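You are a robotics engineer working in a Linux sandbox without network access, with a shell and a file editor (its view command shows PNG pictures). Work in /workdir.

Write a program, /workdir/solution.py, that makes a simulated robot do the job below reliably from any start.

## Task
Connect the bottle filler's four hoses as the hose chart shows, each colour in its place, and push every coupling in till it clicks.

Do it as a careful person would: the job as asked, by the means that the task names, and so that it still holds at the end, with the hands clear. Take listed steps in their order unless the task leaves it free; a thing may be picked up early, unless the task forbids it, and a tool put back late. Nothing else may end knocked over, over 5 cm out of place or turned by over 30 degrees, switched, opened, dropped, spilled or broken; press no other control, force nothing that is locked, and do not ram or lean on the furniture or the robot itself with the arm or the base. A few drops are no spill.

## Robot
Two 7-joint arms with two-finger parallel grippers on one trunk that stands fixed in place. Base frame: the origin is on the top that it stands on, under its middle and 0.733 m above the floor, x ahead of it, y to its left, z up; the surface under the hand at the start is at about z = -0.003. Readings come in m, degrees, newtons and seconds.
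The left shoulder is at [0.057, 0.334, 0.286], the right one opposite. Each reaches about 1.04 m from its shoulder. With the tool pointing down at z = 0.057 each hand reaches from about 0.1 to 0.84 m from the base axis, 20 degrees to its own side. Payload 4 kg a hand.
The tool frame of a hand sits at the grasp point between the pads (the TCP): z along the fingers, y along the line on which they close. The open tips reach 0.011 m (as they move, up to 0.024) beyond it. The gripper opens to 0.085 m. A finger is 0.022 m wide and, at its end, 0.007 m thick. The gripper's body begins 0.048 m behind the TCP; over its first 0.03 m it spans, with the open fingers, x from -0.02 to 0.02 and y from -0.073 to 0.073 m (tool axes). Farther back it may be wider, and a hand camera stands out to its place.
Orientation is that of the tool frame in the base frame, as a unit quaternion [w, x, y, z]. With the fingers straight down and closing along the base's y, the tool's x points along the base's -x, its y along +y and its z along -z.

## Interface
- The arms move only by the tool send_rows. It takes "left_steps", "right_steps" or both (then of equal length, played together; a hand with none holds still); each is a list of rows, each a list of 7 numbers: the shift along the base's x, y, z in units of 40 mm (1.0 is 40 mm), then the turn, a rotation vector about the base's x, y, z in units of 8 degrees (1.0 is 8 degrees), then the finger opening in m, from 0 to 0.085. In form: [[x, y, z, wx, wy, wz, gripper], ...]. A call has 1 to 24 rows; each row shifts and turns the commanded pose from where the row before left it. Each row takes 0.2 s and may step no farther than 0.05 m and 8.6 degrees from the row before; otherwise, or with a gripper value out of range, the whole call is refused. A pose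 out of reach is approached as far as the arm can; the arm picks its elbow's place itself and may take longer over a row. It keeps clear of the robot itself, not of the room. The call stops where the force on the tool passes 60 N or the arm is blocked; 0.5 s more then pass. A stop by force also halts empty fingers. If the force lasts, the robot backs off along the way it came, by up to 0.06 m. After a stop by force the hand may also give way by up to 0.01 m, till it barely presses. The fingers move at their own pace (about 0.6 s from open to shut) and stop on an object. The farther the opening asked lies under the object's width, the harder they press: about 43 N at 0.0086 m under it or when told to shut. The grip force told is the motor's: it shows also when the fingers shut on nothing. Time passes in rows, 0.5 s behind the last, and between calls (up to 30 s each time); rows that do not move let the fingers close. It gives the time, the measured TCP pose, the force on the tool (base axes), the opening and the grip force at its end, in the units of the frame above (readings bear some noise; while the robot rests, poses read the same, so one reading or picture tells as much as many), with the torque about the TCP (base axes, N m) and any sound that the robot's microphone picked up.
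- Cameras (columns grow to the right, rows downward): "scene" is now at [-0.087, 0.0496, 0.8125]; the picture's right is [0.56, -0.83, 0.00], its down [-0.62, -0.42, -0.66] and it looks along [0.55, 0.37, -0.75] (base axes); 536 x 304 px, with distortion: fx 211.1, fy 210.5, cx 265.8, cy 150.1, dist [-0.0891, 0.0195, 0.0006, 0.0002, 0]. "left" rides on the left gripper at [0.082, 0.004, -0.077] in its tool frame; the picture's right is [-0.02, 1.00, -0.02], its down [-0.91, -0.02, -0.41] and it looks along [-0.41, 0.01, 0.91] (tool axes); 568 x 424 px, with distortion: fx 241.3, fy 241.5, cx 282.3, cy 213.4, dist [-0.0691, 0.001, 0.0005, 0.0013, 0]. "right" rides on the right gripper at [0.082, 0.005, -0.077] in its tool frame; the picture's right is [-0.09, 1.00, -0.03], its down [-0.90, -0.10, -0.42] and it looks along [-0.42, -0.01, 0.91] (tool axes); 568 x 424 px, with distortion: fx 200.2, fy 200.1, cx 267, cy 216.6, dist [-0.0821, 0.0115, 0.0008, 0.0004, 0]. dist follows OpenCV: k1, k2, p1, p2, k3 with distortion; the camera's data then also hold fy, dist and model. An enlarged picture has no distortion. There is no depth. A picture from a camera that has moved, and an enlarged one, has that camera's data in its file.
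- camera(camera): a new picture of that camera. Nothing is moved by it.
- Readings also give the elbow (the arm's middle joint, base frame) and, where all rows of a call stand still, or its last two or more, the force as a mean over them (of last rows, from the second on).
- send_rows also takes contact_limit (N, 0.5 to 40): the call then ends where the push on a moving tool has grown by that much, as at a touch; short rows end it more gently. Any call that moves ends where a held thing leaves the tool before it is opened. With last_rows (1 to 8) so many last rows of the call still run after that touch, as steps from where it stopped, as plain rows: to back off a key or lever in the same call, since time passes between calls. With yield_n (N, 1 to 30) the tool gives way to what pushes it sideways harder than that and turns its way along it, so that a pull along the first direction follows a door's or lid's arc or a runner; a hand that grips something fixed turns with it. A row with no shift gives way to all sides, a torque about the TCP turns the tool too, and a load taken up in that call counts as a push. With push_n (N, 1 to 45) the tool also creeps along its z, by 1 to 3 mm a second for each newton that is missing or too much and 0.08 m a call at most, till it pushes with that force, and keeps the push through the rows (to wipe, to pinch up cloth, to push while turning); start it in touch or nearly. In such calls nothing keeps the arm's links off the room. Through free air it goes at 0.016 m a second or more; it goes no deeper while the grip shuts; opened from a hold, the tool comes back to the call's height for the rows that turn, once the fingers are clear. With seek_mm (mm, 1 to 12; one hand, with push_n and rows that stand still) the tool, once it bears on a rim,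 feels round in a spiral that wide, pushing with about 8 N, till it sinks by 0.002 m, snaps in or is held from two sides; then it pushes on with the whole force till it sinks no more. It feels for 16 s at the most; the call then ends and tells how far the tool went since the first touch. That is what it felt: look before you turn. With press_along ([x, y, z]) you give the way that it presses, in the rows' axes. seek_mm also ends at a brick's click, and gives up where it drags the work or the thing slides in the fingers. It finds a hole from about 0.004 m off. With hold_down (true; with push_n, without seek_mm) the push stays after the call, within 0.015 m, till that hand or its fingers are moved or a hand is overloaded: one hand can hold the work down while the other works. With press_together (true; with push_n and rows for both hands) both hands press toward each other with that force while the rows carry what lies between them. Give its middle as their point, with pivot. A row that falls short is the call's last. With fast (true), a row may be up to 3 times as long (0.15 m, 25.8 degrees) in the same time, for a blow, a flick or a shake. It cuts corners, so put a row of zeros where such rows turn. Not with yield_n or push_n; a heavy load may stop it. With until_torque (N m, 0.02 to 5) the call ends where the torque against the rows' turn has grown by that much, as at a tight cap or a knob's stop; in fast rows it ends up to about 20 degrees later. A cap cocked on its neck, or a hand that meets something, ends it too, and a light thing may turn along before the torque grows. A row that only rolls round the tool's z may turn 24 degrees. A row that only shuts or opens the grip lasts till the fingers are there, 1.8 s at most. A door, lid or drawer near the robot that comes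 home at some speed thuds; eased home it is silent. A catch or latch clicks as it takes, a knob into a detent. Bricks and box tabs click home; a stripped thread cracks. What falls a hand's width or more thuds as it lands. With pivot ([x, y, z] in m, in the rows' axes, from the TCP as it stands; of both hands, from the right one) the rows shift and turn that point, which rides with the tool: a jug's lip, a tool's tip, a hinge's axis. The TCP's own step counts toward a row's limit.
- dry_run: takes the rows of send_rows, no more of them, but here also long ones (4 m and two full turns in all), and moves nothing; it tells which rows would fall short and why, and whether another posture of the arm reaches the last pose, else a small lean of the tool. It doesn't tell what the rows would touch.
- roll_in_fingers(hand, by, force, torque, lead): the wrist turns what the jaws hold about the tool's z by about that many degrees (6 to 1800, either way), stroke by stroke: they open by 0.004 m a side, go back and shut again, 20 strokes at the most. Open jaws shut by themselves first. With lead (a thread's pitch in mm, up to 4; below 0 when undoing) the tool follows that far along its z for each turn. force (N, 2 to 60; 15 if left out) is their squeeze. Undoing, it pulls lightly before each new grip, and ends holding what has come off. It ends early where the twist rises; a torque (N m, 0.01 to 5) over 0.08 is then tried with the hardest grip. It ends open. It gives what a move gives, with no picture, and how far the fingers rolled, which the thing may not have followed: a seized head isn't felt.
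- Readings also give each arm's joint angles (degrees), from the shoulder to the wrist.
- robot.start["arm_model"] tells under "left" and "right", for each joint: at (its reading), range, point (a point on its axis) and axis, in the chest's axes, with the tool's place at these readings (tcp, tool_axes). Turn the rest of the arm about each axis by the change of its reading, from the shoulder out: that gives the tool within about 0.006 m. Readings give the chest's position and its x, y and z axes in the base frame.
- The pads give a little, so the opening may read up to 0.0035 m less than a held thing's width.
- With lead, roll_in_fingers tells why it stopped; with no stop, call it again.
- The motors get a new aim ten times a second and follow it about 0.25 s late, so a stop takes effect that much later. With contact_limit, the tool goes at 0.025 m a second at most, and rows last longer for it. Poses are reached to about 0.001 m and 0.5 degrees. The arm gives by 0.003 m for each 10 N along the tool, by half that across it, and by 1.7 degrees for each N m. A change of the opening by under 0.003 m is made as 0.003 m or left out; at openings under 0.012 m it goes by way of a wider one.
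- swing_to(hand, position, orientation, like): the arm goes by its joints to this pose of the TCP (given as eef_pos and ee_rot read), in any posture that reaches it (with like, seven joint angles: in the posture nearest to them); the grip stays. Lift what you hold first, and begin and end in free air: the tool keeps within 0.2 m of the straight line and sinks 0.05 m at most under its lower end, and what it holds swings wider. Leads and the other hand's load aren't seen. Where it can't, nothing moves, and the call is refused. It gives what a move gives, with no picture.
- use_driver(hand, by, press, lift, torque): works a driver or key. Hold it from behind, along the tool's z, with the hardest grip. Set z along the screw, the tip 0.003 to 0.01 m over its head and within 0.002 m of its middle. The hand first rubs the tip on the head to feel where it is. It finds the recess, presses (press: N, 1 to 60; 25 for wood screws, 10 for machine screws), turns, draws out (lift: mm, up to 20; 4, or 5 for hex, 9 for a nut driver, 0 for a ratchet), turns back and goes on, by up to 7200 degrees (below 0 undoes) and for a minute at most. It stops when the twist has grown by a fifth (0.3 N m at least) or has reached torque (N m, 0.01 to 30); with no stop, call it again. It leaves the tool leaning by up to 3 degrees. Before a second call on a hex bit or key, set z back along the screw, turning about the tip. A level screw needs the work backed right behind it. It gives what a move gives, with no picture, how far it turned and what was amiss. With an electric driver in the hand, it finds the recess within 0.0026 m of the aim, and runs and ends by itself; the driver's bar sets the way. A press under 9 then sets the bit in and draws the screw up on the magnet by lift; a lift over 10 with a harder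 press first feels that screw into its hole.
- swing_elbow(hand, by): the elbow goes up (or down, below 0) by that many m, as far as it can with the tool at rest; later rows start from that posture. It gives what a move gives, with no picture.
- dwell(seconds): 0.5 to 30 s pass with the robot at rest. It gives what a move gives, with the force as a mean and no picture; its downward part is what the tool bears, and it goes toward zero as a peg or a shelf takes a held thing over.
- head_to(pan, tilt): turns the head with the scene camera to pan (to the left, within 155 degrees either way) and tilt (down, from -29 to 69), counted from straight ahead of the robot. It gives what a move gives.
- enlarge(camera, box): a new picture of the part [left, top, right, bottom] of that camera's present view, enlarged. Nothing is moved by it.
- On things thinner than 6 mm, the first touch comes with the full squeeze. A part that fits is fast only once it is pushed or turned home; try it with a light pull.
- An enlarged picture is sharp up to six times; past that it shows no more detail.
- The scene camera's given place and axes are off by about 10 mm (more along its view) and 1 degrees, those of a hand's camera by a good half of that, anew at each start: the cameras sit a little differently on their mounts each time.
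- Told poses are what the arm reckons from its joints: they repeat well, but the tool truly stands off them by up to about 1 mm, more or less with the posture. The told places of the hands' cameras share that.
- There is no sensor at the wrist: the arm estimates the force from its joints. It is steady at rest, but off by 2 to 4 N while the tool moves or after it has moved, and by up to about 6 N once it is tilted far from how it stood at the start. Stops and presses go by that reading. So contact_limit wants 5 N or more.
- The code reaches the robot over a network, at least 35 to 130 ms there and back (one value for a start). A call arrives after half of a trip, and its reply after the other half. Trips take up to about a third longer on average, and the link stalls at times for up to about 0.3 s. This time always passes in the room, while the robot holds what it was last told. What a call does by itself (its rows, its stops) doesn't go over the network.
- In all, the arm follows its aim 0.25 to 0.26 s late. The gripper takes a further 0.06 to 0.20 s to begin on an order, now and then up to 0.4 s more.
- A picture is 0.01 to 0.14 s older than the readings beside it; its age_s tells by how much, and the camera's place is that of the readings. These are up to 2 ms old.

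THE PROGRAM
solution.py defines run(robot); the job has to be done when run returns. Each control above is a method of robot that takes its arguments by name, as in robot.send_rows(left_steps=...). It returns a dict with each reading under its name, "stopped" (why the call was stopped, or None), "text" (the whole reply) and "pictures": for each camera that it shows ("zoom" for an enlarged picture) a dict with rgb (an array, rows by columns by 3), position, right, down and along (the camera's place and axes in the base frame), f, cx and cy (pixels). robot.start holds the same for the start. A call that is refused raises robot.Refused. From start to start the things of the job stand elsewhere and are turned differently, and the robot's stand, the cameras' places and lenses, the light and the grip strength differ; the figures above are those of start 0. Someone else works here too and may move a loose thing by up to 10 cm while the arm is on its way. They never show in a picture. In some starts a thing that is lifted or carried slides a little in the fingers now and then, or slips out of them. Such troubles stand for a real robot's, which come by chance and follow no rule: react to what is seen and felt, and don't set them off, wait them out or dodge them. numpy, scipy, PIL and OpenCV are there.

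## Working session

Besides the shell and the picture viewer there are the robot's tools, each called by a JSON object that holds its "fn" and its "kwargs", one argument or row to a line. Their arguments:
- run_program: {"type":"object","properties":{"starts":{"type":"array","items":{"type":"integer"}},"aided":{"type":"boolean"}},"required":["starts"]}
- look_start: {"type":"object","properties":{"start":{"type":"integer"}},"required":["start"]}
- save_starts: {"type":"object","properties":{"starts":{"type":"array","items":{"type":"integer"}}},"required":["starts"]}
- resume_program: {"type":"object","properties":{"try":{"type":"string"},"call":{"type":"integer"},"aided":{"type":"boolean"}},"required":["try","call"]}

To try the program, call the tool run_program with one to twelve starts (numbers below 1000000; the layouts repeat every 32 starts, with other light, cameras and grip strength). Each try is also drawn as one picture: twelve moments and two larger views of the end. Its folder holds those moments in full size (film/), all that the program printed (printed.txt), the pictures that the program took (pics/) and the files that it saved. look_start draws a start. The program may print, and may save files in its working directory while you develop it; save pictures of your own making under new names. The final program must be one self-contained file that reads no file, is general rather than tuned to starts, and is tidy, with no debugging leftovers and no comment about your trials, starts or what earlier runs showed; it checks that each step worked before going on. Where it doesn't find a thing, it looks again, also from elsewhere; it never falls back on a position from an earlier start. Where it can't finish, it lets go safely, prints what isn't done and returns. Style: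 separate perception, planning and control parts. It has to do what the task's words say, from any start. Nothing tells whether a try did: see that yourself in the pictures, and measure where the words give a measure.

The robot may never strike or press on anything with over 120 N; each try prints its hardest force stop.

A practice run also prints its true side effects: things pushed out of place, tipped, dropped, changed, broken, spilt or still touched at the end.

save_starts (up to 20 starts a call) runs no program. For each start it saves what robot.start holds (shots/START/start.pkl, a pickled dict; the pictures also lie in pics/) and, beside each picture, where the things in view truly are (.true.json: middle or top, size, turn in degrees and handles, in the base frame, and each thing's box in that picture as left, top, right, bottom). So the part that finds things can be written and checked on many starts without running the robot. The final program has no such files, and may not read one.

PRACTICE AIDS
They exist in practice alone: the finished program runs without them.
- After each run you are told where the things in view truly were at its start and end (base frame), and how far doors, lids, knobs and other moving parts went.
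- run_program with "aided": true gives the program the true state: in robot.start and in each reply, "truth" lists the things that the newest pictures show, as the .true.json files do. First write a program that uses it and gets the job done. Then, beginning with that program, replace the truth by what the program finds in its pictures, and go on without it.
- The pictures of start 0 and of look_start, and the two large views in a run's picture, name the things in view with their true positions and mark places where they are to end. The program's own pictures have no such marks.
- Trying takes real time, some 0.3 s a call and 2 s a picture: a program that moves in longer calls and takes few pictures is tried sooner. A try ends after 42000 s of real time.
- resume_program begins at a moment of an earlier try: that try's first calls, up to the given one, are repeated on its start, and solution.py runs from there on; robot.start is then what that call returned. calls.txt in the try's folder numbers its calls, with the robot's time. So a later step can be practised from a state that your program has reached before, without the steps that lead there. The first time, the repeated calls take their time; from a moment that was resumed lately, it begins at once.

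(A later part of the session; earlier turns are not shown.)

{"fn": "run_program", "kwargs": {
  "starts": [320,321,322,323,324,325,327,336,338,341,349,350],
  "aided": false
}}

```text
start 320: the program ran to its end; ended at 792 s after 552 calls; force stops 0; side effects: none; picture: runs/027_start320/film.png
truly, at the start (base frame, m): red hose middle [0.508, -0.047, 0.002]; red hose coupling middle [0.329, -0.034, 0.006], turned 90.0 degrees; red hose coupling middle [0.688, -0.066, 0.006], turned -96.0 degrees; blue hose middle [0.538, 0.018, 0.002]; blue hose coupling middle [0.357, 0.034, 0.006], turned 82.0 degrees; blue hose coupling middle [0.718, 0.025, 0.006], turned -86.0 degrees; yellow hose middle [0.698, 0.161, 0.003]; yellow hose coupling middle [0.517, 0.15, 0.005], turned -89.0 degrees; yellow hose coupling middle [0.878, 0.185, 0.005], turned 98.0 degrees; green hose middle [0.412, 0.108, 0.002]; green hose coupling middle [0.232, 0.089, 0.006], turned -84.0 degrees; green hose coupling middle [0.593, 0.118, 0.006], turned 92.0 degrees; hose chart middle [0.514, 0.464, 0.261], turned 0.0 degrees; small empty bottle middle [0.659, 0.33, 0.051], turned 172.0 degrees
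truly, at the end (base frame, m): red hose middle [0.329, 0.078, 0.043]; red hose coupling middle [0.271, 0.175, 0.051], turned 29.0 degrees; red hose coupling middle [0.375, 0.176, 0.052], turned 4.0 degrees; blue hose middle [0.48, 0.08, 0.04]; blue hose coupling middle [0.437, 0.177, 0.052], turned 0.0 degrees; blue hose coupling middle [0.512, 0.178, 0.051], turned -4.0 degrees; yellow hose middle [0.673, 0.094, 0.043]; yellow hose coupling middle [0.566, 0.179, 0.051], turned 2.0 degrees; yellow hose coupling middle [0.772, 0.179, 0.052], turned -1.0 degrees; green hose middle [0.668, 0.082, 0.039]; green hose coupling middle [0.621, 0.179, 0.051], turned 179.0 degrees; green hose coupling middle [0.7, 0.178, 0.051], turned -176.0 degrees; hose chart middle [0.514, 0.464, 0.261], turned 0.0 degrees
All four hoses are connected, and every coupling has clicked.

start 321: the program ran to its end; ended at 844 s after 594 calls; force stops 0; side effects: none; picture: runs/027_start321/film.png
truly, at the start (base frame, m): red hose middle [0.431, -0.007, -0.003]; red hose coupling middle [0.254, 0.02, 0.0], turned 83.0 degrees; red hose coupling middle [0.609, -0.035, 0.0], turned -103.0 degrees; blue hose middle [0.592, -0.016, -0.002]; blue hose coupling middle [0.412, -0.02, 0.001], turned -51.0 degrees; blue hose coupling middle [0.772, -0.015, 0.0], turned 91.0 degrees; yellow hose middle [0.706, 0.053, -0.003]; yellow hose coupling middle [0.526, 0.052, 0.0], turned 94.0 degrees; yellow hose coupling middle [0.886, 0.064, 0.0], turned 103.0 degrees; green hose middle [0.519, 0.172, -0.002]; green hose coupling middle [0.34, 0.172, 0.002], turned 103.0 degrees; green hose coupling middle [0.696, 0.143, 0.0], turned -104.0 degrees; hose chart middle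 [0.541, 0.47, 0.243], turned 3.0 degrees
truly, at the end (base frame, m): red hose middle [0.377, 0.079, 0.036]; red hose coupling middle [0.312, 0.172, 0.044], turned 17.0 degrees; red hose coupling middle [0.418, 0.178, 0.045], turned 8.0 degrees; blue hose middle [0.526, 0.088, 0.035]; blue hose coupling middle [0.477, 0.182, 0.044], turned -178.0 degrees; blue hose coupling middle [0.555, 0.186, 0.044], turned -177.0 degrees; yellow hose middle [0.719, 0.112, 0.038]; yellow hose coupling middle [0.607, 0.189, 0.044], turned 4.0 degrees; yellow hose coupling middle [0.812, 0.201, 0.044], turned -163.0 degrees; green hose middle [0.713, 0.099, 0.032]; green hose coupling middle [0.659, 0.192, 0.044], turned 4.0 degrees; green hose coupling middle [0.742, 0.197, 0.044], turned -10.0 degrees; hose chart middle [0.541, 0.47, 0.243], turned 3.0 degrees
All four hoses are connected, and every coupling has clicked.

start 322: the program ran to its end; ended at 828 s after 547 calls; force stops 0; side effects: none; picture: runs/027_start322/film.png
truly, at the start (base frame, m): red hose middle [0.503, -0.26, 0.002]; red hose coupling middle [0.329, -0.222, 0.005], turned 81.0 degrees; red hose coupling middle [0.675, -0.307, 0.005], turned -105.0 degrees; blue hose middle [0.387, -0.176, 0.002]; blue hose coupling middle [0.211, -0.154, 0.005], turned 66.0 degrees; blue hose coupling middle [0.566, -0.181, 0.005], turned -93.0 degrees; yellow hose middle [0.58, -0.141, 0.002]; yellow hose coupling middle [0.415, -0.074, 0.005], turned -110.0 degrees; yellow hose coupling middle [0.74, -0.222, 0.005], turned 64.0 degrees; green hose middle [0.519, -0.048, 0.002]; green hose coupling middle [0.341, -0.046, 0.005], turned -82.0 degrees; green hose coupling middle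 [0.697, -0.057, 0.005], turned 88.0 degrees; hose chart middle [0.545, 0.263, 0.256], turned -5.0 degrees
truly, at the end (base frame, m): red hose middle [0.33, -0.098, 0.037]; red hose coupling middle [0.278, 0.002, 0.048], turned -3.0 degrees; red hose coupling middle [0.384, -0.007, 0.048], turned -5.0 degrees; blue hose middle [0.483, -0.111, 0.038]; blue hose coupling middle [0.441, -0.012, 0.048], turned -4.0 degrees; blue hose coupling middle [0.522, -0.019, 0.048], turned -6.0 degrees; yellow hose middle [0.672, -0.114, 0.039]; yellow hose coupling middle [0.572, -0.023, 0.048], turned -4.0 degrees; yellow hose coupling middle [0.775, -0.039, 0.048], turned -80.0 degrees; green hose middle [0.662, -0.126, 0.037]; green hose coupling middle [0.622, -0.027, 0.048], turned -6.0 degrees; green hose coupling middle [0.708, -0.034, 0.048], turned -5.0 degrees; hose chart middle [0.545, 0.263, 0.256], turned -5.0 degrees
All four hoses are connected, and every coupling has clicked.

start 323: the program ran to its end; ended at 743 s after 497 calls; force stops 0; side effects: none; picture: runs/027_start323/film.png
truly, at the start (base frame, m): red hose middle [0.516, -0.109, 0.004]; red hose coupling middle [0.343, -0.058, 0.005], turned 70.0 degrees; red hose coupling middle [0.688, -0.144, 0.007], turned -90.0 degrees; blue hose middle [0.506, -0.143, 0.003]; blue hose coupling middle [0.327, -0.16, 0.005], turned 96.0 degrees; blue hose coupling middle [0.686, -0.128, 0.005], turned -73.0 degrees; yellow hose middle [0.664, 0.012, 0.002]; yellow hose coupling middle [0.488, -0.025, 0.005], turned -77.0 degrees; yellow hose coupling middle [0.841, 0.024, 0.005], turned 76.0 degrees; green hose middle [0.559, 0.062, 0.002]; green hose coupling middle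 [0.38, 0.039, 0.005], turned -86.0 degrees; green hose coupling middle [0.735, 0.079, 0.005], turned 79.0 degrees; hose chart middle [0.514, 0.388, 0.248], turned 5.0 degrees; small empty bottle middle [0.663, 0.255, 0.052], turned -170.0 degrees
truly, at the end (base frame, m): red hose middle [0.351, -0.01, 0.052]; red hose coupling middle [0.294, 0.084, 0.05], turned 5.0 degrees; red hose coupling middle [0.398, 0.093, 0.05], turned 5.0 degrees; blue hose middle [0.51, 0.005, 0.042]; blue hose coupling middle [0.459, 0.098, 0.05], turned 4.0 degrees; blue hose coupling middle [0.535, 0.104, 0.05], turned 8.0 degrees; yellow hose middle [0.7, 0.034, 0.047]; yellow hose coupling middle [0.587, 0.109, 0.05], turned -175.0 degrees; yellow hose coupling middle [0.792, 0.126, 0.05], turned -175.0 degrees; green hose middle [0.691, 0.022, 0.04]; green hose coupling middle [0.64, 0.113, 0.05], turned -178.0 degrees; green hose coupling middle [0.722, 0.12, 0.05], turned -173.0 degrees; hose chart middle [0.514, 0.388, 0.248], turned 5.0 degrees
All four hoses are connected, and every coupling has clicked.

start 324: the program ran to its end; ended at 815 s after 517 calls; force stops 0; side effects: none; picture: runs/027_start324/film.png
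truly, at the start (base frame, m): red hose middle [0.512, -0.136, -0.003]; red hose coupling middle [0.349, -0.076, -0.001], turned 67.0 degrees; red hose coupling middle [0.674, -0.178, -0.002], turned -84.0 degrees; blue hose middle [0.458, -0.144, -0.003]; blue hose coupling middle [0.285, -0.171, -0.001], turned -107.0 degrees; blue hose coupling middle [0.632, -0.141, -0.001], turned 53.0 degrees; yellow hose middle [0.618, 0.012, -0.002]; yellow hose coupling middle [0.444, -0.031, -0.002], turned 104.0 degrees; yellow hose coupling middle [0.798, 0.03, -0.002], turned -87.0 degrees; green hose middle [0.493, 0.002, -0.005]; green hose coupling middle [0.315, 0.006, -0.001], turned 94.0 degrees; green hose coupling middle [0.665, -0.046, -0.001], turned -116.0 degrees; hose chart middle [0.551, 0.352, 0.242], turned 1.0 degrees; small empty bottle middle [0.737, 0.138, 0.044], turned 140.0 degrees
truly, at the end (base frame, m): red hose middle [0.369, -0.03, 0.034]; red hose coupling middle [0.309, 0.064, 0.044], turned -1.0 degrees; red hose coupling middle [0.415, 0.065, 0.044], turned 1.0 degrees; blue hose middle [0.518, -0.03, 0.034]; blue hose coupling middle [0.475, 0.066, 0.043], turned 156.0 degrees; blue hose coupling middle [0.552, 0.067, 0.044], turned 3.0 degrees; yellow hose middle [0.704, -0.016, 0.042]; yellow hose coupling middle [0.605, 0.068, 0.043], turned -2.0 degrees; yellow hose coupling middle [0.81, 0.07, 0.043], turned 1.0 degrees; green hose middle [0.706, -0.028, 0.031]; green hose coupling middle [0.657, 0.067, 0.043], turned 177.0 degrees; green hose coupling middle [0.739, 0.069, 0.043], turned -175.0 degrees; hose chart middle [0.551, 0.352, 0.242], turned 1.0 degrees
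All four hoses are connected, and every coupling has clicked.

start 325: the program ran to its end; ended at 869 s after 578 calls; force stops 0; side effects: none; picture: runs/027_start325/film.png
truly, at the start (base frame, m): red hose middle [0.446, -0.109, -0.003]; red hose coupling middle [0.272, -0.071, 0.0], turned 81.0 degrees; red hose coupling middle [0.62, -0.148, 0.0], turned 84.0 degrees; blue hose middle [0.61, -0.079, -0.003]; blue hose coupling middle [0.432, -0.087, 0.0], turned -91.0 degrees; blue hose coupling middle [0.788, -0.071, 0.0], turned 95.0 degrees; yellow hose middle [0.677, 0.013, 0.0]; yellow hose coupling middle [0.506, 0.062, 0.0], turned 68.0 degrees; yellow hose coupling middle [0.848, -0.038, 0.0], turned -104.0 degrees; green hose middle [0.477, 0.026, -0.003]; green hose coupling middle [0.3, 0.012, 0.0], turned -89.0 degrees; green hose coupling middle [0.646, 0.074, 0.0], turned 126.0 degrees; hose chart middle [0.524, 0.378, 0.239], turned 2.0 degrees; small empty bottle middle [0.719, 0.25, 0.048], turned -126.0 degrees
truly, at the end (base frame, m): red hose middle [0.355, -0.004, 0.03]; red hose coupling middle [0.291, 0.088, 0.041], turned 60.0 degrees; red hose coupling middle [0.399, 0.092, 0.041], turned 0.0 degrees; blue hose middle [0.505, 0.001, 0.032]; blue hose coupling middle [0.454, 0.094, 0.041], turned 31.0 degrees; blue hose coupling middle [0.538, 0.097, 0.041], turned 6.0 degrees; yellow hose middle [0.688, 0.02, 0.035]; yellow hose coupling middle [0.587, 0.099, 0.041], turned 2.0 degrees; yellow hose coupling middle [0.788, 0.108, 0.041], turned 2.0 degrees; green hose middle [0.691, 0.009, 0.034]; green hose coupling middle [0.635, 0.101, 0.041], turned 2.0 degrees; green hose coupling middle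 [0.724, 0.106, 0.041], turned 1.0 degrees; hose chart middle [0.524, 0.378, 0.239], turned 2.0 degrees
All four hoses are connected, and every coupling has clicked.

start 327: the program ran to its end; ended at 1005 s after 740 calls; force stops 0; side effects: none; picture: runs/027_start327/film.png
truly, at the start (base frame, m): red hose middle [0.462, -0.126, 0.002]; red hose coupling middle [0.289, -0.113, 0.004], turned -68.0 degrees; red hose coupling middle [0.638, -0.151, 0.002], turned 83.0 degrees; blue hose middle [0.521, -0.108, 0.002]; blue hose coupling middle [0.342, -0.106, 0.002], turned 82.0 degrees; blue hose coupling middle [0.699, -0.094, 0.002], turned -80.0 degrees; yellow hose middle [0.695, 0.084, 0.0]; yellow hose coupling middle [0.517, 0.075, 0.003], turned -88.0 degrees; yellow hose coupling middle [0.872, 0.078, 0.003], turned 72.0 degrees; green hose middle [0.464, -0.026, 0.0]; green hose coupling middle [0.286, -0.007, 0.003], turned 87.0 degrees; green hose coupling middle [0.642, -0.031, 0.003], turned 102.0 degrees; hose chart middle [0.592, 0.384, 0.253], turned -1.0 degrees
truly, at the end (base frame, m): red hose middle [0.408, 0.025, 0.032]; red hose coupling middle [0.347, 0.12, 0.044], turned 168.0 degrees; red hose coupling middle [0.455, 0.117, 0.044], turned -4.0 degrees; blue hose middle [0.554, 0.018, 0.035]; blue hose coupling middle [0.511, 0.114, 0.044], turned 177.0 degrees; blue hose coupling middle [0.594, 0.111, 0.044], turned 178.0 degrees; yellow hose middle [0.745, 0.023, 0.038]; yellow hose coupling middle [0.643, 0.109, 0.044], turned -179.0 degrees; yellow hose coupling middle [0.845, 0.103, 0.044], turned 177.0 degrees; green hose middle [0.737, 0.011, 0.036]; green hose coupling middle [0.691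, 0.108, 0.044], turned 176.0 degrees; green hose coupling middle [0.78, 0.104, 0.043], turned -179.0 degrees
All four hoses are connected, and every coupling has clicked.

start 336: the program ran to its end; ended at 835 s after 556 calls; force stops 0; side effects: none; picture: runs/027_start336/film.png
truly, at the start (base frame, m): red hose middle [0.507, -0.26, 0.001]; red hose coupling middle [0.331, -0.267, 0.004], turned -102.0 degrees; red hose coupling middle [0.669, -0.192, 0.004], turned 111.0 degrees; blue hose middle [0.613, -0.193, 0.004]; blue hose coupling middle [0.452, -0.113, 0.004], turned 52.0 degrees; blue hose coupling middle [0.784, -0.246, 0.004], turned -99.0 degrees; yellow hose middle [0.51, -0.173, 0.001]; yellow hose coupling middle [0.335, -0.209, 0.004], turned -91.0 degrees; yellow hose coupling middle [0.678, -0.121, 0.004], turned 91.0 degrees; green hose middle [0.507, -0.067, 0.001]; green hose coupling middle [0.327, -0.074, 0.004], turned -92.0 degrees; green hose coupling middle [0.686, -0.054, 0.004], turned 98.0 degrees; hose chart middle [0.531, 0.308, 0.259], turned 0.0 degrees
truly, at the end (base frame, m): red hose middle [0.346, -0.073, 0.038]; red hose coupling middle [0.287, 0.023, 0.048], turned -2.0 degrees; red hose coupling middle [0.393, 0.023, 0.048], turned -1.0 degrees; blue hose middle [0.497, -0.073, 0.04]; blue hose coupling middle [0.452, 0.024, 0.048], turned 0.0 degrees; blue hose coupling middle [0.531, 0.024, 0.049], turned 4.0 degrees; yellow hose middle [0.69, -0.058, 0.038]; yellow hose coupling middle [0.583, 0.024, 0.048], turned -180.0 degrees; yellow hose coupling middle [0.787, 0.025, 0.048], turned -179.0 degrees; green hose middle [0.683, -0.072, 0.041]; green hose coupling middle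 [0.635, 0.025, 0.048], turned 157.0 degrees; green hose coupling middle [0.718, 0.025, 0.048], turned 180.0 degrees; hose chart middle [0.531, 0.308, 0.259], turned 0.0 degrees
All four hoses are connected, and every coupling has clicked.

start 338: the program ran to its end; ended at 1044 s after 706 calls; force stops 0; side effects: bf red hose a on the floor; bf red hose b on the floor; bf red hose b was dropped, not set down; picture: runs/027_start338/film.png
truly, at the start (base frame, m): red hose middle [0.382, -0.208, -0.002]; red hose coupling middle [0.216, -0.267, 0.0], turned 103.0 degrees; red hose coupling middle [0.554, -0.158, 0.0], turned -53.0 degrees; blue hose middle [0.482, -0.182, -0.003]; blue hose coupling middle [0.31, -0.13, 0.0], turned -108.0 degrees; blue hose coupling middle [0.652, -0.242, 0.0], turned 64.0 degrees; yellow hose middle [0.477, -0.069, -0.003]; yellow hose coupling middle [0.297, -0.071, 0.0], turned 82.0 degrees; yellow hose coupling middle [0.649, -0.029, 0.0], turned -65.0 degrees; green hose middle [0.556, -0.064, -0.001]; green hose coupling middle [0.383, -0.015, -0.001], turned -111.0 degrees; green hose coupling middle [0.733, -0.082, -0.001], turned 87.0 degrees; hose chart middle [0.551, 0.288, 0.246], turned 0.0 degrees
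truly, at the end (base frame, m): red hose middle [0.638, -0.508, -0.732]; red hose coupling middle [0.696, -0.341, -0.731], turned 171.0 degrees; red hose coupling middle [0.574, -0.676, -0.729], turned -33.0 degrees; blue hose middle [0.486, -0.078, 0.03]; blue hose coupling middle [0.446, 0.019, 0.044], turned 174.0 degrees; blue hose coupling middle [0.524, 0.015, 0.043], turned -10.0 degrees; yellow hose middle [0.678, -0.076, 0.043]; yellow hose coupling middle [0.576, 0.013, 0.044], turned -2.0 degrees; yellow hose coupling middle [0.781, 0.004, 0.044], turned -3.0 degrees; green hose middle [0.658, -0.087, 0.032]; green hose coupling middle [0.628, 0.011, 0.043], turned 178.0 degrees; green hose coupling middle [0.711, 0.007, 0.044], turned 178.0 degrees; hose chart middle [0.551, 0.288, 0.246], turned 0.0 degrees
Stopped: no loose coupling can be taken. Not done: red hose in tank OUT, red hose in pump IN.

start 341: the program ran to its end; ended at 1130 s after 742 calls; force stops 0; side effects: none; picture: runs/027_start341/film.png
truly, at the start (base frame, m): red hose middle [0.439, -0.077, -0.004]; red hose coupling middle [0.268, -0.123, -0.001], turned -72.0 degrees; red hose coupling middle [0.616, -0.053, -0.001], turned 97.0 degrees; blue hose middle [0.539, -0.185, -0.004]; blue hose coupling middle [0.362, -0.162, -0.001], turned 79.0 degrees; blue hose coupling middle [0.715, -0.177, -0.001], turned -80.0 degrees; yellow hose middle [0.501, -0.008, 0.002]; yellow hose coupling middle [0.327, 0.004, -0.001], turned 60.0 degrees; yellow hose coupling middle [0.675, 0.0, 0.0], turned -17.0 degrees; green hose middle [0.595, -0.022, -0.001]; green hose coupling middle [0.419, 0.01, -0.002], turned 75.0 degrees; green hose coupling middle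 [0.772, -0.054, -0.001], turned -98.0 degrees; hose chart middle [0.58, 0.317, 0.243], turned -6.0 degrees
truly, at the end (base frame, m): red hose middle [0.377, -0.016, 0.03]; red hose coupling middle [0.325, 0.083, 0.039], turned 7.0 degrees; red hose coupling middle [0.432, 0.074, 0.04], turned -3.0 degrees; blue hose middle [0.525, -0.03, 0.031]; blue hose coupling middle [0.487, 0.07, 0.039], turned -1.0 degrees; blue hose coupling middle [0.57, 0.061, 0.04], turned 0.0 degrees; yellow hose middle [0.707, -0.031, 0.034]; yellow hose coupling middle [0.619, 0.058, 0.039], turned -178.0 degrees; yellow hose coupling middle [0.821, 0.043, 0.039], turned -1.0 degrees; green hose middle [0.712, -0.043, 0.032]; green hose coupling middle [0.667, 0.055, 0.039], turned -3.0 degrees; green hose coupling middle [0.756, 0.048, 0.04], turned 177.0 degrees; hose chart middle [0.58, 0.317, 0.243], turned -6.0 degrees
All four hoses are connected, and every coupling has clicked.

start 349: the program ran to its end; ended at 1025 s after 639 calls; force stops 0; side effects: none; picture: runs/027_start349/film.png
truly, at the start (base frame, m): red hose middle [0.445, 0.201, 0.004]; red hose coupling middle [0.279, 0.263, 0.002], turned 56.0 degrees; red hose coupling middle [0.618, 0.17, 0.003], turned -80.0 degrees; blue hose middle [0.571, 0.173, 0.0]; blue hose coupling middle [0.394, 0.198, 0.003], turned 35.0 degrees; blue hose coupling middle [0.748, 0.178, 0.002], turned -82.0 degrees; yellow hose middle [0.477, 0.311, 0.0]; yellow hose coupling middle [0.304, 0.344, 0.002], turned 76.0 degrees; yellow hose coupling middle [0.644, 0.25, 0.003], turned -98.0 degrees; green hose middle [0.524, 0.264, -0.001]; green hose coupling middle [0.351, 0.215, 0.003],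 turned 118.0 degrees; green hose coupling middle [0.696, 0.313, 0.002], turned -74.0 degrees; hose chart middle [0.494, 0.667, 0.246], turned 6.0 degrees; small empty bottle middle [0.707, 0.541, 0.049], turned 151.0 degrees; small empty bottle middle [0.788, 0.49, 0.049], turned -142.0 degrees
truly, at the end (base frame, m): red hose middle [0.355, 0.273, 0.035]; red hose coupling middle [0.282, 0.359, 0.045], turned 8.0 degrees; red hose coupling middle [0.388, 0.371, 0.045], turned 9.0 degrees; blue hose middle [0.498, 0.285, 0.038]; blue hose coupling middle [0.445, 0.377, 0.045], turned 6.0 degrees; blue hose coupling middle [0.525, 0.385, 0.045], turned 5.0 degrees; yellow hose middle [0.692, 0.32, 0.042]; yellow hose coupling middle [0.576, 0.391, 0.045], turned 9.0 degrees; yellow hose coupling middle [0.778, 0.414, 0.045], turned -170.0 degrees; green hose middle [0.676, 0.308, 0.032]; green hose coupling middle [0.625, 0.397, 0.045], turned -175.0 degrees; green hose coupling middle [0.711, 0.407, 0.045], turned -172.0 degrees
All four hoses are connected, and every coupling has clicked.

start 350: the program ran to its end; ended at 872 s after 595 calls; force stops 0; side effects: none; picture: runs/027_start350/film.png
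truly, at the start (base frame, m): red hose middle [0.557, -0.184, -0.001]; red hose coupling middle [0.379, -0.202, 0.002], turned 93.0 degrees; red hose coupling middle [0.734, -0.159, 0.002], turned -82.0 degrees; blue hose middle [0.558, -0.107, -0.001]; blue hose coupling middle [0.38, -0.107, 0.002], turned -87.0 degrees; blue hose coupling middle [0.736, -0.125, 0.002], turned 84.0 degrees; yellow hose middle [0.67, 0.003, -0.001]; yellow hose coupling middle [0.494, -0.001, 0.002], turned -83.0 degrees; yellow hose coupling middle [0.847, -0.017, 0.002], turned 79.0 degrees; green hose middle [0.566, 0.03, -0.001]; green hose coupling middle [0.412, -0.046, 0.002], turned 123.0 degrees; green hose coupling middle [0.738, 0.069, 0.002], turned -79.0 degrees; hose chart middle [0.557, 0.327, 0.25], turned 3.0 degrees
truly, at the end (base frame, m): red hose middle [0.401, -0.021, 0.033]; red hose coupling middle [0.336, 0.07, 0.043], turned -177.0 degrees; red hose coupling middle [0.443, 0.075, 0.043], turned -175.0 degrees; blue hose middle [0.547, -0.016, 0.033]; blue hose coupling middle [0.499, 0.077, 0.042], turned 146.0 degrees; blue hose coupling middle [0.582, 0.081, 0.043], turned 2.0 degrees; yellow hose middle [0.739, 0.007, 0.038]; yellow hose coupling middle [0.631, 0.083, 0.043], turned -175.0 degrees; yellow hose coupling middle [0.833, 0.095, 0.042], turned -177.0 degrees; green hose middle [0.74, -0.005, 0.031]; green hose coupling middle [0.679, 0.086, 0.042], turned 7.0 degrees; green hose coupling middle [0.768, 0.091, 0.043], turned -170.0 degrees; hose chart middle [0.557, 0.327, 0.25], turned 3.0 degrees
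All four hoses are connected, and every coupling has clicked.
```

View /workdir/runs/027_start338/film.png

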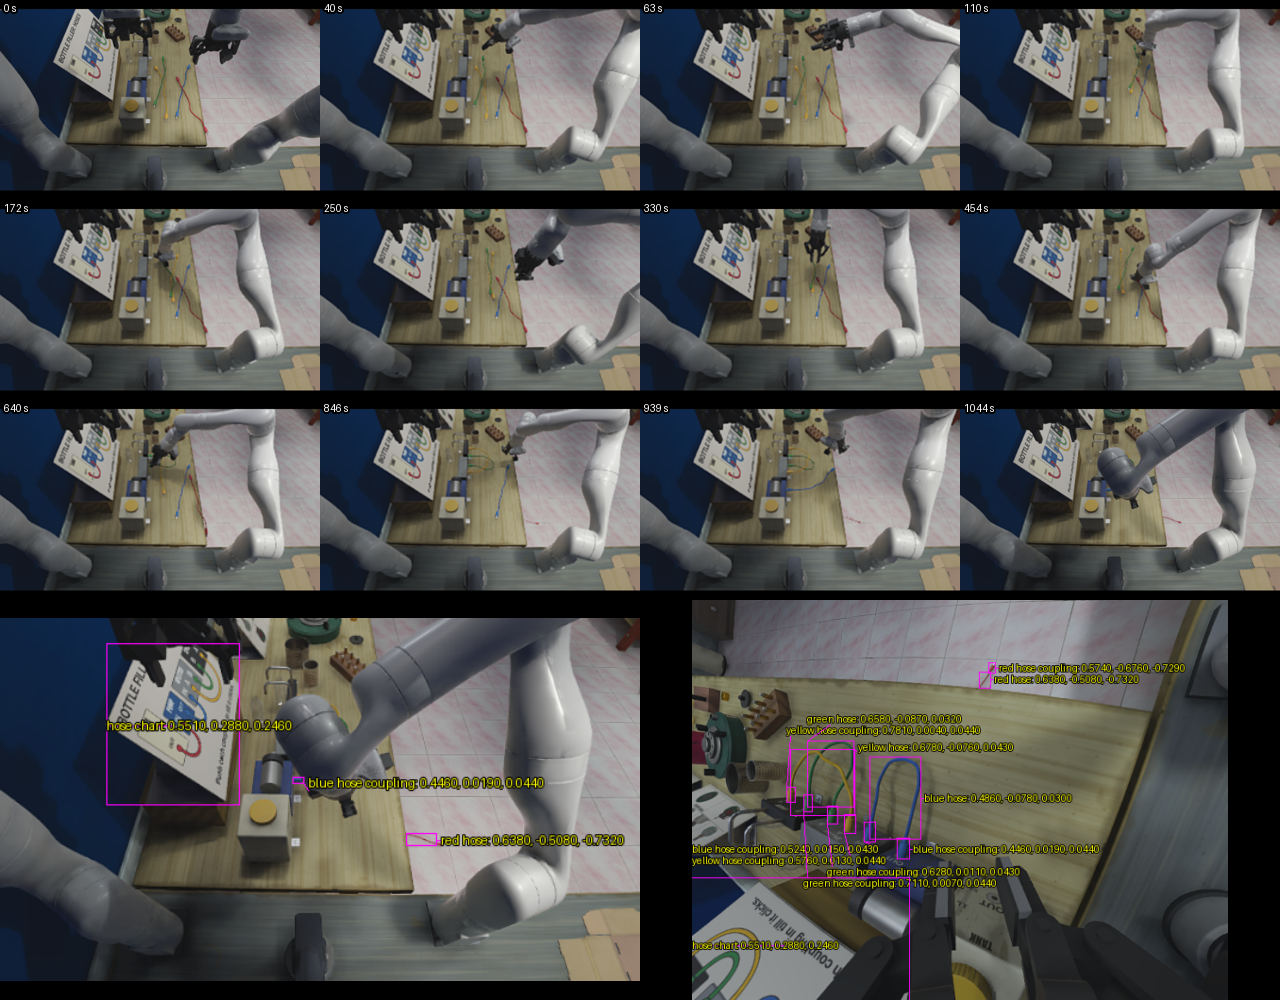

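View /workdir/runs/027_start350/film.png

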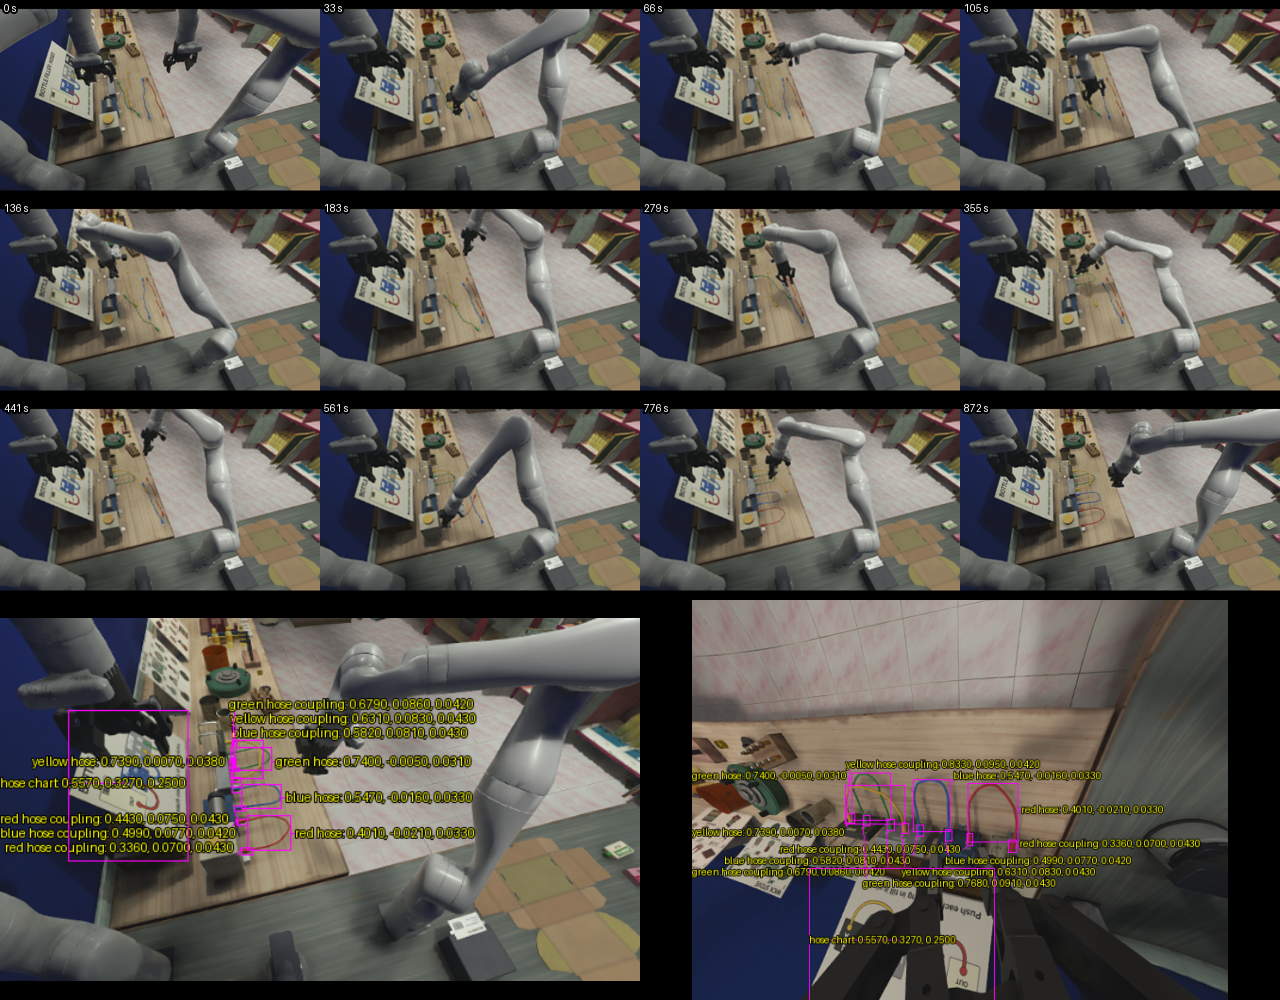

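```bash
cd /workdir && ls runs/027_start338 && ls runs/027_start338/pics | wc -l && head -30 runs/027_start338/calls.txt && grep -n -i "thud\|heard\|stop" runs/027_start338/calls.txt | head -30
```

```text
calls.txt
film
film.png
pics
printed.txt
solution.py
540
1 0.9 s swing_elbow
2 3.1 s send_rows
3 12.2 s swing_to
4 13.2 s send_rows
5 14.3 s dwell
6 14.4 s enlarge
7 14.5 s enlarge
8 14.7 s enlarge
9 17.3 s swing_to
10 18.4 s send_rows
11 19.5 s dwell
12 19.6 s enlarge
13 19.7 s enlarge
14 21.6 s swing_to
15 22.6 s send_rows
16 23.7 s dwell
17 23.9 s enlarge
18 29.2 s swing_to
19 30.4 s send_rows
20 31.6 s dwell
21 31.7 s enlarge
22 34.5 s swing_to
23 35.5 s send_rows
24 36.6 s dwell
25 36.7 s enlarge
26 40.2 s swing_to
27 41.2 s send_rows
28 42.3 s dwell
29 42.4 s enlarge
30 44.7 s swing_to
```

```bash
cd /workdir && cp -r src old/src_027 && cp solution.py old/solution_027.py && sed -n 290,560p runs/027_start338/calls.txt | awk '{printf "%s:%s:%s  ", $1,$2,$4} END{print ""}' | fold -w 220; ls runs/027_start338/pics | sed -n 1,12p; ls runs/027_start338/film; ls dev; cat dev/hooks.py
```

```text
290:456.8:send_rows  291:458.0:send_rows  292:459.2:send_rows  293:460.4:send_rows  294:460.5:dry_run  295:462.1:send_rows  296:470.2:swing_to  297:471.2:send_rows  298:472.4:dwell  299:472.5:enlarge  300:472.6:enlarge  
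301:472.7:enlarge  302:472.8:enlarge  303:476.4:swing_to  304:477.5:send_rows  305:478.6:dwell  306:478.7:enlarge  307:478.8:enlarge  308:478.9:enlarge  309:479.1:enlarge  310:483.9:swing_to  311:484.9:send_rows  312:486
.0:dwell  313:486.1:enlarge  314:486.3:enlarge  315:486.4:enlarge  316:486.5:enlarge  317:503.3:swing_to  318:504.3:send_rows  319:504.4:dry_run  320:506.1:send_rows  321:507.2:dwell  322:507.3:enlarge  323:508.8:send_ro
ws  324:510.6:send_rows  325:512.0:send_rows  326:517.4:send_rows  327:519.0:send_rows  328:520.1:dwell  329:520.2:enlarge  330:521.5:send_rows  331:522.7:send_rows  332:525.9:send_rows  333:529.9:send_rows  334:531.7:se
nd_rows  335:533.3:send_rows  336:534.7:send_rows  337:534.8:dry_run  338:536.6:send_rows  339:539.0:swing_to  340:540.0:send_rows  341:541.1:dwell  342:541.2:enlarge  343:541.3:enlarge  344:541.5:enlarge  345:541.6:enla
rge  346:545.2:swing_to  347:546.2:send_rows  348:547.3:dwell  349:548.4:dwell  350:548.5:enlarge  351:548.7:enlarge  352:548.8:enlarge  353:548.9:enlarge  354:553.7:swing_to  355:554.8:send_rows  356:555.9:dwell  357:55
6.0:enlarge  358:556.1:enlarge  359:556.2:enlarge  360:556.3:enlarge  361:573.3:swing_to  362:574.3:send_rows  363:574.4:dry_run  364:576.0:send_rows  365:577.4:send_rows  366:578.5:send_rows  367:579.8:send_rows  368:58
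1.0:send_rows  369:581.1:dry_run  370:582.7:send_rows  371:587.8:swing_to  372:588.9:send_rows  373:590.0:dwell  374:590.1:enlarge  375:590.2:enlarge  376:590.3:enlarge  377:590.4:enlarge  378:594.8:swing_to  379:595.8:s
end_rows  380:596.9:dwell  381:597.0:enlarge  382:597.1:enlarge  383:597.3:enlarge  384:597.4:enlarge  385:597.5:enlarge  386:597.6:enlarge  387:602.0:swing_to  388:603.1:send_rows  389:604.2:dwell  390:604.3:enlarge  39
1:604.4:enlarge  392:604.5:enlarge  393:604.6:enlarge  394:616.7:swing_to  395:617.7:send_rows  396:617.8:dry_run  397:619.4:send_rows  398:620.5:dwell  399:621.6:dwell  400:621.7:enlarge  401:623.2:send_rows  402:625.0:
send_rows  403:626.4:send_rows  404:631.2:send_rows  405:632.3:dwell  406:632.5:enlarge  407:633.9:send_rows  408:635.1:send_rows  409:640.5:send_rows  410:644.5:send_rows  411:648.5:send_rows  412:652.5:send_rows  413:6
56.5:send_rows  414:658.3:send_rows  415:660.4:send_rows  416:661.6:send_rows  417:661.7:dry_run  418:663.3:send_rows  419:665.9:swing_to  420:667.0:send_rows  421:668.1:dwell  422:668.2:enlarge  423:668.3:enlarge  424:6
68.4:enlarge  425:668.5:enlarge  426:672.8:swing_to  427:673.8:send_rows  428:674.9:dwell  429:675.1:enlarge  430:675.2:enlarge  431:675.3:enlarge  432:675.4:enlarge  433:675.5:enlarge  434:675.7:enlarge  435:680.1:swing
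_to  436:681.1:send_rows  437:682.2:dwell  438:682.3:enlarge  439:682.4:enlarge  440:682.6:enlarge  441:682.7:enlarge  442:692.4:swing_to  443:693.4:send_rows  444:693.6:dry_run  445:695.2:send_rows  446:696.3:dwell  447
:697.4:dwell  448:697.5:enlarge  449:699.0:send_rows  450:700.8:send_rows  451:702.2:send_rows  452:707.0:send_rows  453:708.1:dwell  454:708.2:enlarge  455:709.5:send_rows  456:710.7:send_rows  457:713.8:send_rows  458:
717.9:send_rows  459:721.9:send_rows  460:723.7:send_rows  461:724.9:send_rows  462:726.3:send_rows  463:726.4:dry_run  464:728.0:send_rows  465:730.6:swing_to  466:731.6:send_rows  467:732.7:dwell  468:732.9:enlarge  46
9:733.0:enlarge  470:733.1:enlarge  471:733.2:enlarge  472:737.5:swing_to  473:738.5:send_rows  474:739.7:dwell  475:739.8:enlarge  476:739.9:enlarge  477:740.0:enlarge  478:740.1:enlarge  479:740.3:enlarge  480:740.4:en
large  481:744.8:swing_to  482:745.8:send_rows  483:746.9:dwell  484:747.0:enlarge  485:747.2:enlarge  486:747.3:enlarge  487:747.4:enlarge  488:760.9:swing_to  489:761.9:send_rows  490:762.0:dry_run  491:763.6:send_rows
  492:764.8:dwell  493:765.9:dwell  494:766.0:enlarge  495:767.4:send_rows  496:769.2:send_rows  497:770.7:send_rows  498:776.1:send_rows  499:777.7:send_rows  500:778.8:dwell  501:778.9:enlarge  502:780.2:send_rows  503
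:781.4:send_rows  504:785.2:send_rows  505:789.2:send_rows  506:793.3:send_rows  507:795.1:send_rows  508:796.7:send_rows  509:797.9:send_rows  510:798.0:dry_run  511:800.4:send_rows  512:803.2:swing_to  513:805.0:send_r
ows  514:806.1:dwell  515:806.2:enlarge  516:806.4:enlarge  517:806.5:enlarge  518:806.6:enlarge  519:810.9:swing_to  520:811.9:send_rows  521:813.0:dwell  522:813.1:enlarge  523:813.2:enlarge  524:813.3:enlarge  525:813
.5:enlarge  526:813.6:enlarge  527:813.7:enlarge  528:818.1:swing_to  529:819.3:send_rows  530:820.4:dwell  531:820.5:enlarge  532:820.6:enlarge  533:820.8:enlarge  534:820.9:enlarge  535:828.4:swing_to  536:829.4:send_r
ows  537:829.5:dry_run  538:831.1:send_rows  539:832.2:dwell  540:832.3:enlarge  541:833.8:send_rows  542:835.6:send_rows  543:837.2:send_rows  544:841.8:send_rows  545:843.0:send_rows  546:844.2:send_rows  547:845.5:sen
d_rows  548:845.6:dry_run  549:847.2:send_rows  550:853.1:swing_to  551:854.1:send_rows  552:855.2:dwell  553:855.3:enlarge  554:855.5:enlarge  555:855.6:enlarge  556:855.7:enlarge  557:860.0:swing_to  558:861.0:send_row
s  559:862.1:dwell  560:862.2:enlarge  
000_left.json
000_left.png
000_right.json
000_right.png
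000_scene.json
000_scene.png
007_zoom.json
007_zoom.png
008_zoom.json
008_zoom.png
009_zoom.json
009_zoom.png
00_0s.png
01_40s.png
02_63s.png
03_110s.png
04_172s.png
05_250s.png
06_330s.png
07_454s.png
08_640s.png
09_846s.png
10_939s.png
11_1044s.png
__pycache__
base0.py
calib.py
calib2.py
calib3.py
calib4.py
calib5.py
calib6.py
charts.py
clicks.py
closes.py
collect.py
drops.py
ds.py
ed.py
grasps.py
hooks.py
jac0.py
kin0.py
layouts.py
lg.sh
lib.py
lowm.py
multi.py
plans.py
resume.py
sum.sh
surv.py
tri0.py


import pickle, sys, time, traceback
np.set_printoptions(precision=4,suppress=True,linewidth=200)
D={'surveys':[],'close':[],'states':[]}; G={}
def plain(x):
    if isinstance(x,View): return dict(rgb=cv2.imencode('.jpg',x.rgb[...,::-1],[cv2.IMWRITE_JPEG_QUALITY,95,cv2.IMWRITE_JPEG_SAMPLING_FACTOR,cv2.IMWRITE_JPEG_SAMPLING_FACTOR_444])[1],jpg=1,clear=cv2.imencode('.png',x.clear)[1],at=x.camera.at,axes=x.camera.axes,f=x.focal,c=x.centre)
    if isinstance(x,Coupling): return dict(colour=x.colour,at=x.at,ahead=x.ahead)
    if isinstance(x,Pose): return dict(pose=1,at=x.at,axes=x.axes)
    if isinstance(x,list): return [plain(y) for y in x]
    if isinstance(x,dict): return {k:plain(v) for k,v in x.items()}
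    return x
def dump(name,d): pickle.dump(plain(d),open(name,'wb'))
def after(owner,name,before=False):
    def deco(f):
        old=getattr(owner,name) if owner else globals()[name]
        def new(*a,**k):
            if before: f(*a,**k); return old(*a,**k)
            r=old(*a,**k); f(r,*a,**k); return r
        if owner: setattr(owner,name,new)
        else: globals()[name]=new
    return deco
def mm(x): return np.round(np.array(x)*1000,1)
def uvz(p): return np.rint(G['row'].frame.inward(p)*1000).astype(int)
def mv(m):
    p=G['row'].frame.inward(m.coupling.at)*100
    return f"{m.kind} {m.coupling.colour}({p[0]:.0f},{p[1]:.0f},{p[2]:.0f})>{m.socket} c{m.cost:.1f} g{m.grip.cost:.1f} t{m.grip.tilt} r{m.grip.roll}/{m.roll}"
def true_near(p):
    T=[np.array(t['centre']) for t in G.get('truth',[]) if 'coupling' in t['name']]
    return min(T,key=lambda c:length(c-p)) if T else None
@after(Hand,'_note')
def _(r,h,reply):
    if 'truth' in reply: G['truth']=reply['truth']
    if reply['stopped']: print('   STOP',reply['stopped'][:150],uvz(h.pose.at) if 'row' in G else h.pose.at,h.force)
    if reply.get('heard'): print('   heard',reply['heard'],reply['time'])
@after(Hand,'travel')
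def _(r,h,pose,*a,**k):
    if not r or length(h.pose.at-pose.at)>0.004: print('   TRAVEL',r,pose.at,h.pose.at,h.joints,h.reading['stopped'])
@after(Hand,'swing')
def _(r,h,pose,j):
    if not r or np.abs(h.joints-j).max()>30: print('   SWING',r,j.round(),h.joints.round())
@after(Hand,'can_follow')
def _(r,h,poses):
    if not r and 'row' in G: print('   CANNOT',h.joints.round(),h.robot.dry_run(**{f"{h.side}_steps": h._rows(poses, 4.0, 180.0)})['text'][:400].replace('\n',' '))
@after(Hand,'look')
def _(v,h,*a,**k): G['view']=v
@after(Hand,'touch')
def _(r,h,p):
    if r>0.001: print('   touch short',mm(r))
@after(Hand,'set_fingers')
def _(r,h,o):
    if o==0: print('   shut',mm(h.width),'of',mm(2*BARREL_RADIUS*G['row'].scale),h.force.round())
def pushed(tag):
    def f(r,h,way,force=0,*a):
        t=true_near(h.pose.at); row=G['row']; s=row.sockets[G['move'].socket]
        print('  ',tag,force,'tcp',mm((h.pose.at-s)@row.frame.axes),'F',(h.force@row.frame.axes).round(),'true',None if t is None else mm((t-s)@row.frame.axes),'w',mm(h.width),'M',(np.array(h.reading[h.side+'_moment'])@row.frame.axes).round(2),'tilt %.1f yaw %.1f'%(np.degrees(np.arcsin(h.pose.axes[:,2]@row.inward)),np.degrees(np.arcsin(h.pose.axes[:,1]@row.inward))))
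    return f
after(Hand,'push')(pushed('push')); after(Hand,'ease_off')(pushed('ease')); after(Hand,'seek')(pushed('seek'))
@after(None,'fit_coupling')
def _(r,*a,**k): G['fit']=r
@after(Fitter,'confirm')
def _(r,F,c):
    f,m=G['fit']; t=true_near(f.at)
    D['close'].append(plain(dict(view=G['view'],guess=c,found=f,match=m,true=t,tool=F.hand.pose,width=F.hand.width,step=len(D['surveys'])-1)))
    print('   close',len(D['close'])-1,'m%.2f'%m,'d',mm(c.frame.inward(f.at)),'dp %.0f dh %.0f'%(pitch_of(f.ahead)-pitch_of(c.ahead),wrap(heading_of(f.ahead)-heading_of(c.ahead))),'' if t is None else f"true-found {mm(f.frame.inward(t)-[0.002,0,0])}")
@after(None,'nose_rise')
def _(r,c,above,sight,scale):
    t=true_near(c.at); h=G['hand']
    D['close'].append(plain(dict(view=G['view'],guess=c,found=replace(c,at=c.at+above*(r or 0)),match=(r or 0)*1000,true=t,tool=h.pose,width=h.width,step=len(D['surveys'])-1)))
    print('   nose',len(D['close'])-1,None if r is None else mm(r),'w',mm(h.width),'' if t is None else f"true-guess {mm(c.frame.inward(t)-[0.002,0,0])}")
@after(Hand,'seek',True)
def _(h,way,force): pushed('pre')(0,h,way,0)
@after(Hand,'seek')
def _(r,h,*a):
    if 'seektext' not in G: G['seektext']=1; print('   TEXT',h.reading['text'][:900].replace('\n',' / '))
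@after(Fitter,'gap')
def _(r,*a): print('   gap',mm(r))
@after(Job,'survey')
def _(S,J,*a):
    if S:
        D['surveys'].append(plain(S.views)); D['states'].append(dict(filled=set(J.progress.filled),clicked=set(J.progress.clicked),time=J.hand.reading['time']))
        print(f"S{len(D['surveys'])-1} t{J.hand.reading['time']:.0f}",' '.join(f"{c.colour[0]}{tuple(int(x) for x in np.rint(uvz(c.at)/10))}h{heading_of(c.ahead@J.row.frame.axes):.0f}p{pitch_of(c.ahead):.0f}".replace(' ','') for c in S.couplings if all(length(c.at-seated(J.row,s,'').at)>0.02 for s in J.progress.filled)),
              '| gaps',' '.join(f"{s}:{'-' if (g:=S.seat_gap(s,J.chart[s])) is None else mm(g)}{'E'*S.is_empty(s)}{'' if s in J.progress.clicked else '?'}" for s in sorted(J.progress.filled)))
@after(Planner,'moves')
def _(M,P): print('  plan',' | '.join(mv(m)+(str(uvz(m.route[-1].at)[:2]//10) if m.kind in('shift','drag') else '') for m in M[:3]),'T%.1f'%P.outlook.trouble(),' '.join(a[0]+'/'+b[0] for a,b in sorted(P.outlook.stacked) if P.outlook.lies[a].plugged<2))
@after(Job,'perform',True)
def _(J,m): G['move']=m; G['n']=len(J.progress.setbacks)
@after(Job,'perform')
def _(r,J,m):
    print('  =>','FAIL' if len(J.progress.setbacks)>G['n'] else 'ok',sorted(J.progress.filled),sorted(J.progress.clicked))
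    G.setdefault('hist',[]).append(m.kind[:2]+m.coupling.colour[0]+(str(m.socket) if m.socket>=0 else '')+'!'*(len(J.progress.setbacks)>G['n']))
@after(None,'prepare')
def _(r,robot):
    h,row,chart=r; G['row']=row; G['hand']=h
    D.update(side=h.side,sockets=row.sockets,chart=chart,camera_error=h.camera_error,start={k:v for k,v in robot.start.items()}); print(h.side,''.join(c[0] for c in chart),'scale %.3f'%row.scale,row.frame.at,'yaw %.1f'%heading_of(row.along),np.abs(np.degrees(h.joint_errors)).max().round(2),G['park'])
@after(None,'park')
def _(r,h,p): G['park']=G.get('park','')+' elbow %.2f>%.2f'%(h.robot.start[h.side+'_elbow'][1],h.reading[h.side+'_elbow'][1])
MOST_MOVES=26
real_run=run
def run(robot):
    out=sys.stdout; sys.stdout=open('log.txt','w',buffering=1)
    try: real_run(robot)
    except Exception: print(traceback.format_exc())
    print('HIST',' '.join(G.get('hist',[])))
    dump('data.pkl',D)
```

```bash
cd /workdir && python - <<'E'
import cv2, numpy as np, glob
d='runs/027_start338/pics/'
ims=[]
for grp in ([300,301,302,303],[343,344,345,346],[375,376,377,378],[423,424,425,426],[469,470,471,472],[516,517,518,519]):
    t=[cv2.imread(d+f'{n:03d}_zoom.png') for n in grp]
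    t=[cv2.resize(x,(330,220)) for x in t if x is not None]
    im=np.hstack([np.vstack(t[:2]),np.vstack(t[2:4])])
    cv2.putText(im,str(grp[0]),(5,20),0,0.7,(0,255,255),2)
    ims.append(im)
cv2.imwrite('tmp/f338.png',np.vstack([np.hstack(ims[i:i+2]) for i in (0,2,4)]))
E
```

```text
[ WARN:0@0.033] global loadsave.cpp:275 findDecoder imread_('runs/027_start338/pics/302_zoom.png'): can't open/read file: check file path/integrity
[ WARN:0@0.033] global loadsave.cpp:275 findDecoder imread_('runs/027_start338/pics/303_zoom.png'): can't open/read file: check file path/integrity
Traceback (most recent call last):
  File "<stdin>", line 7, in <module>
ValueError: need at least one array to concatenate
```

View /workdir/tmp/f338.png

```text
The path /workdir/tmp/f338.png does not exist. Please provide a valid path.
```

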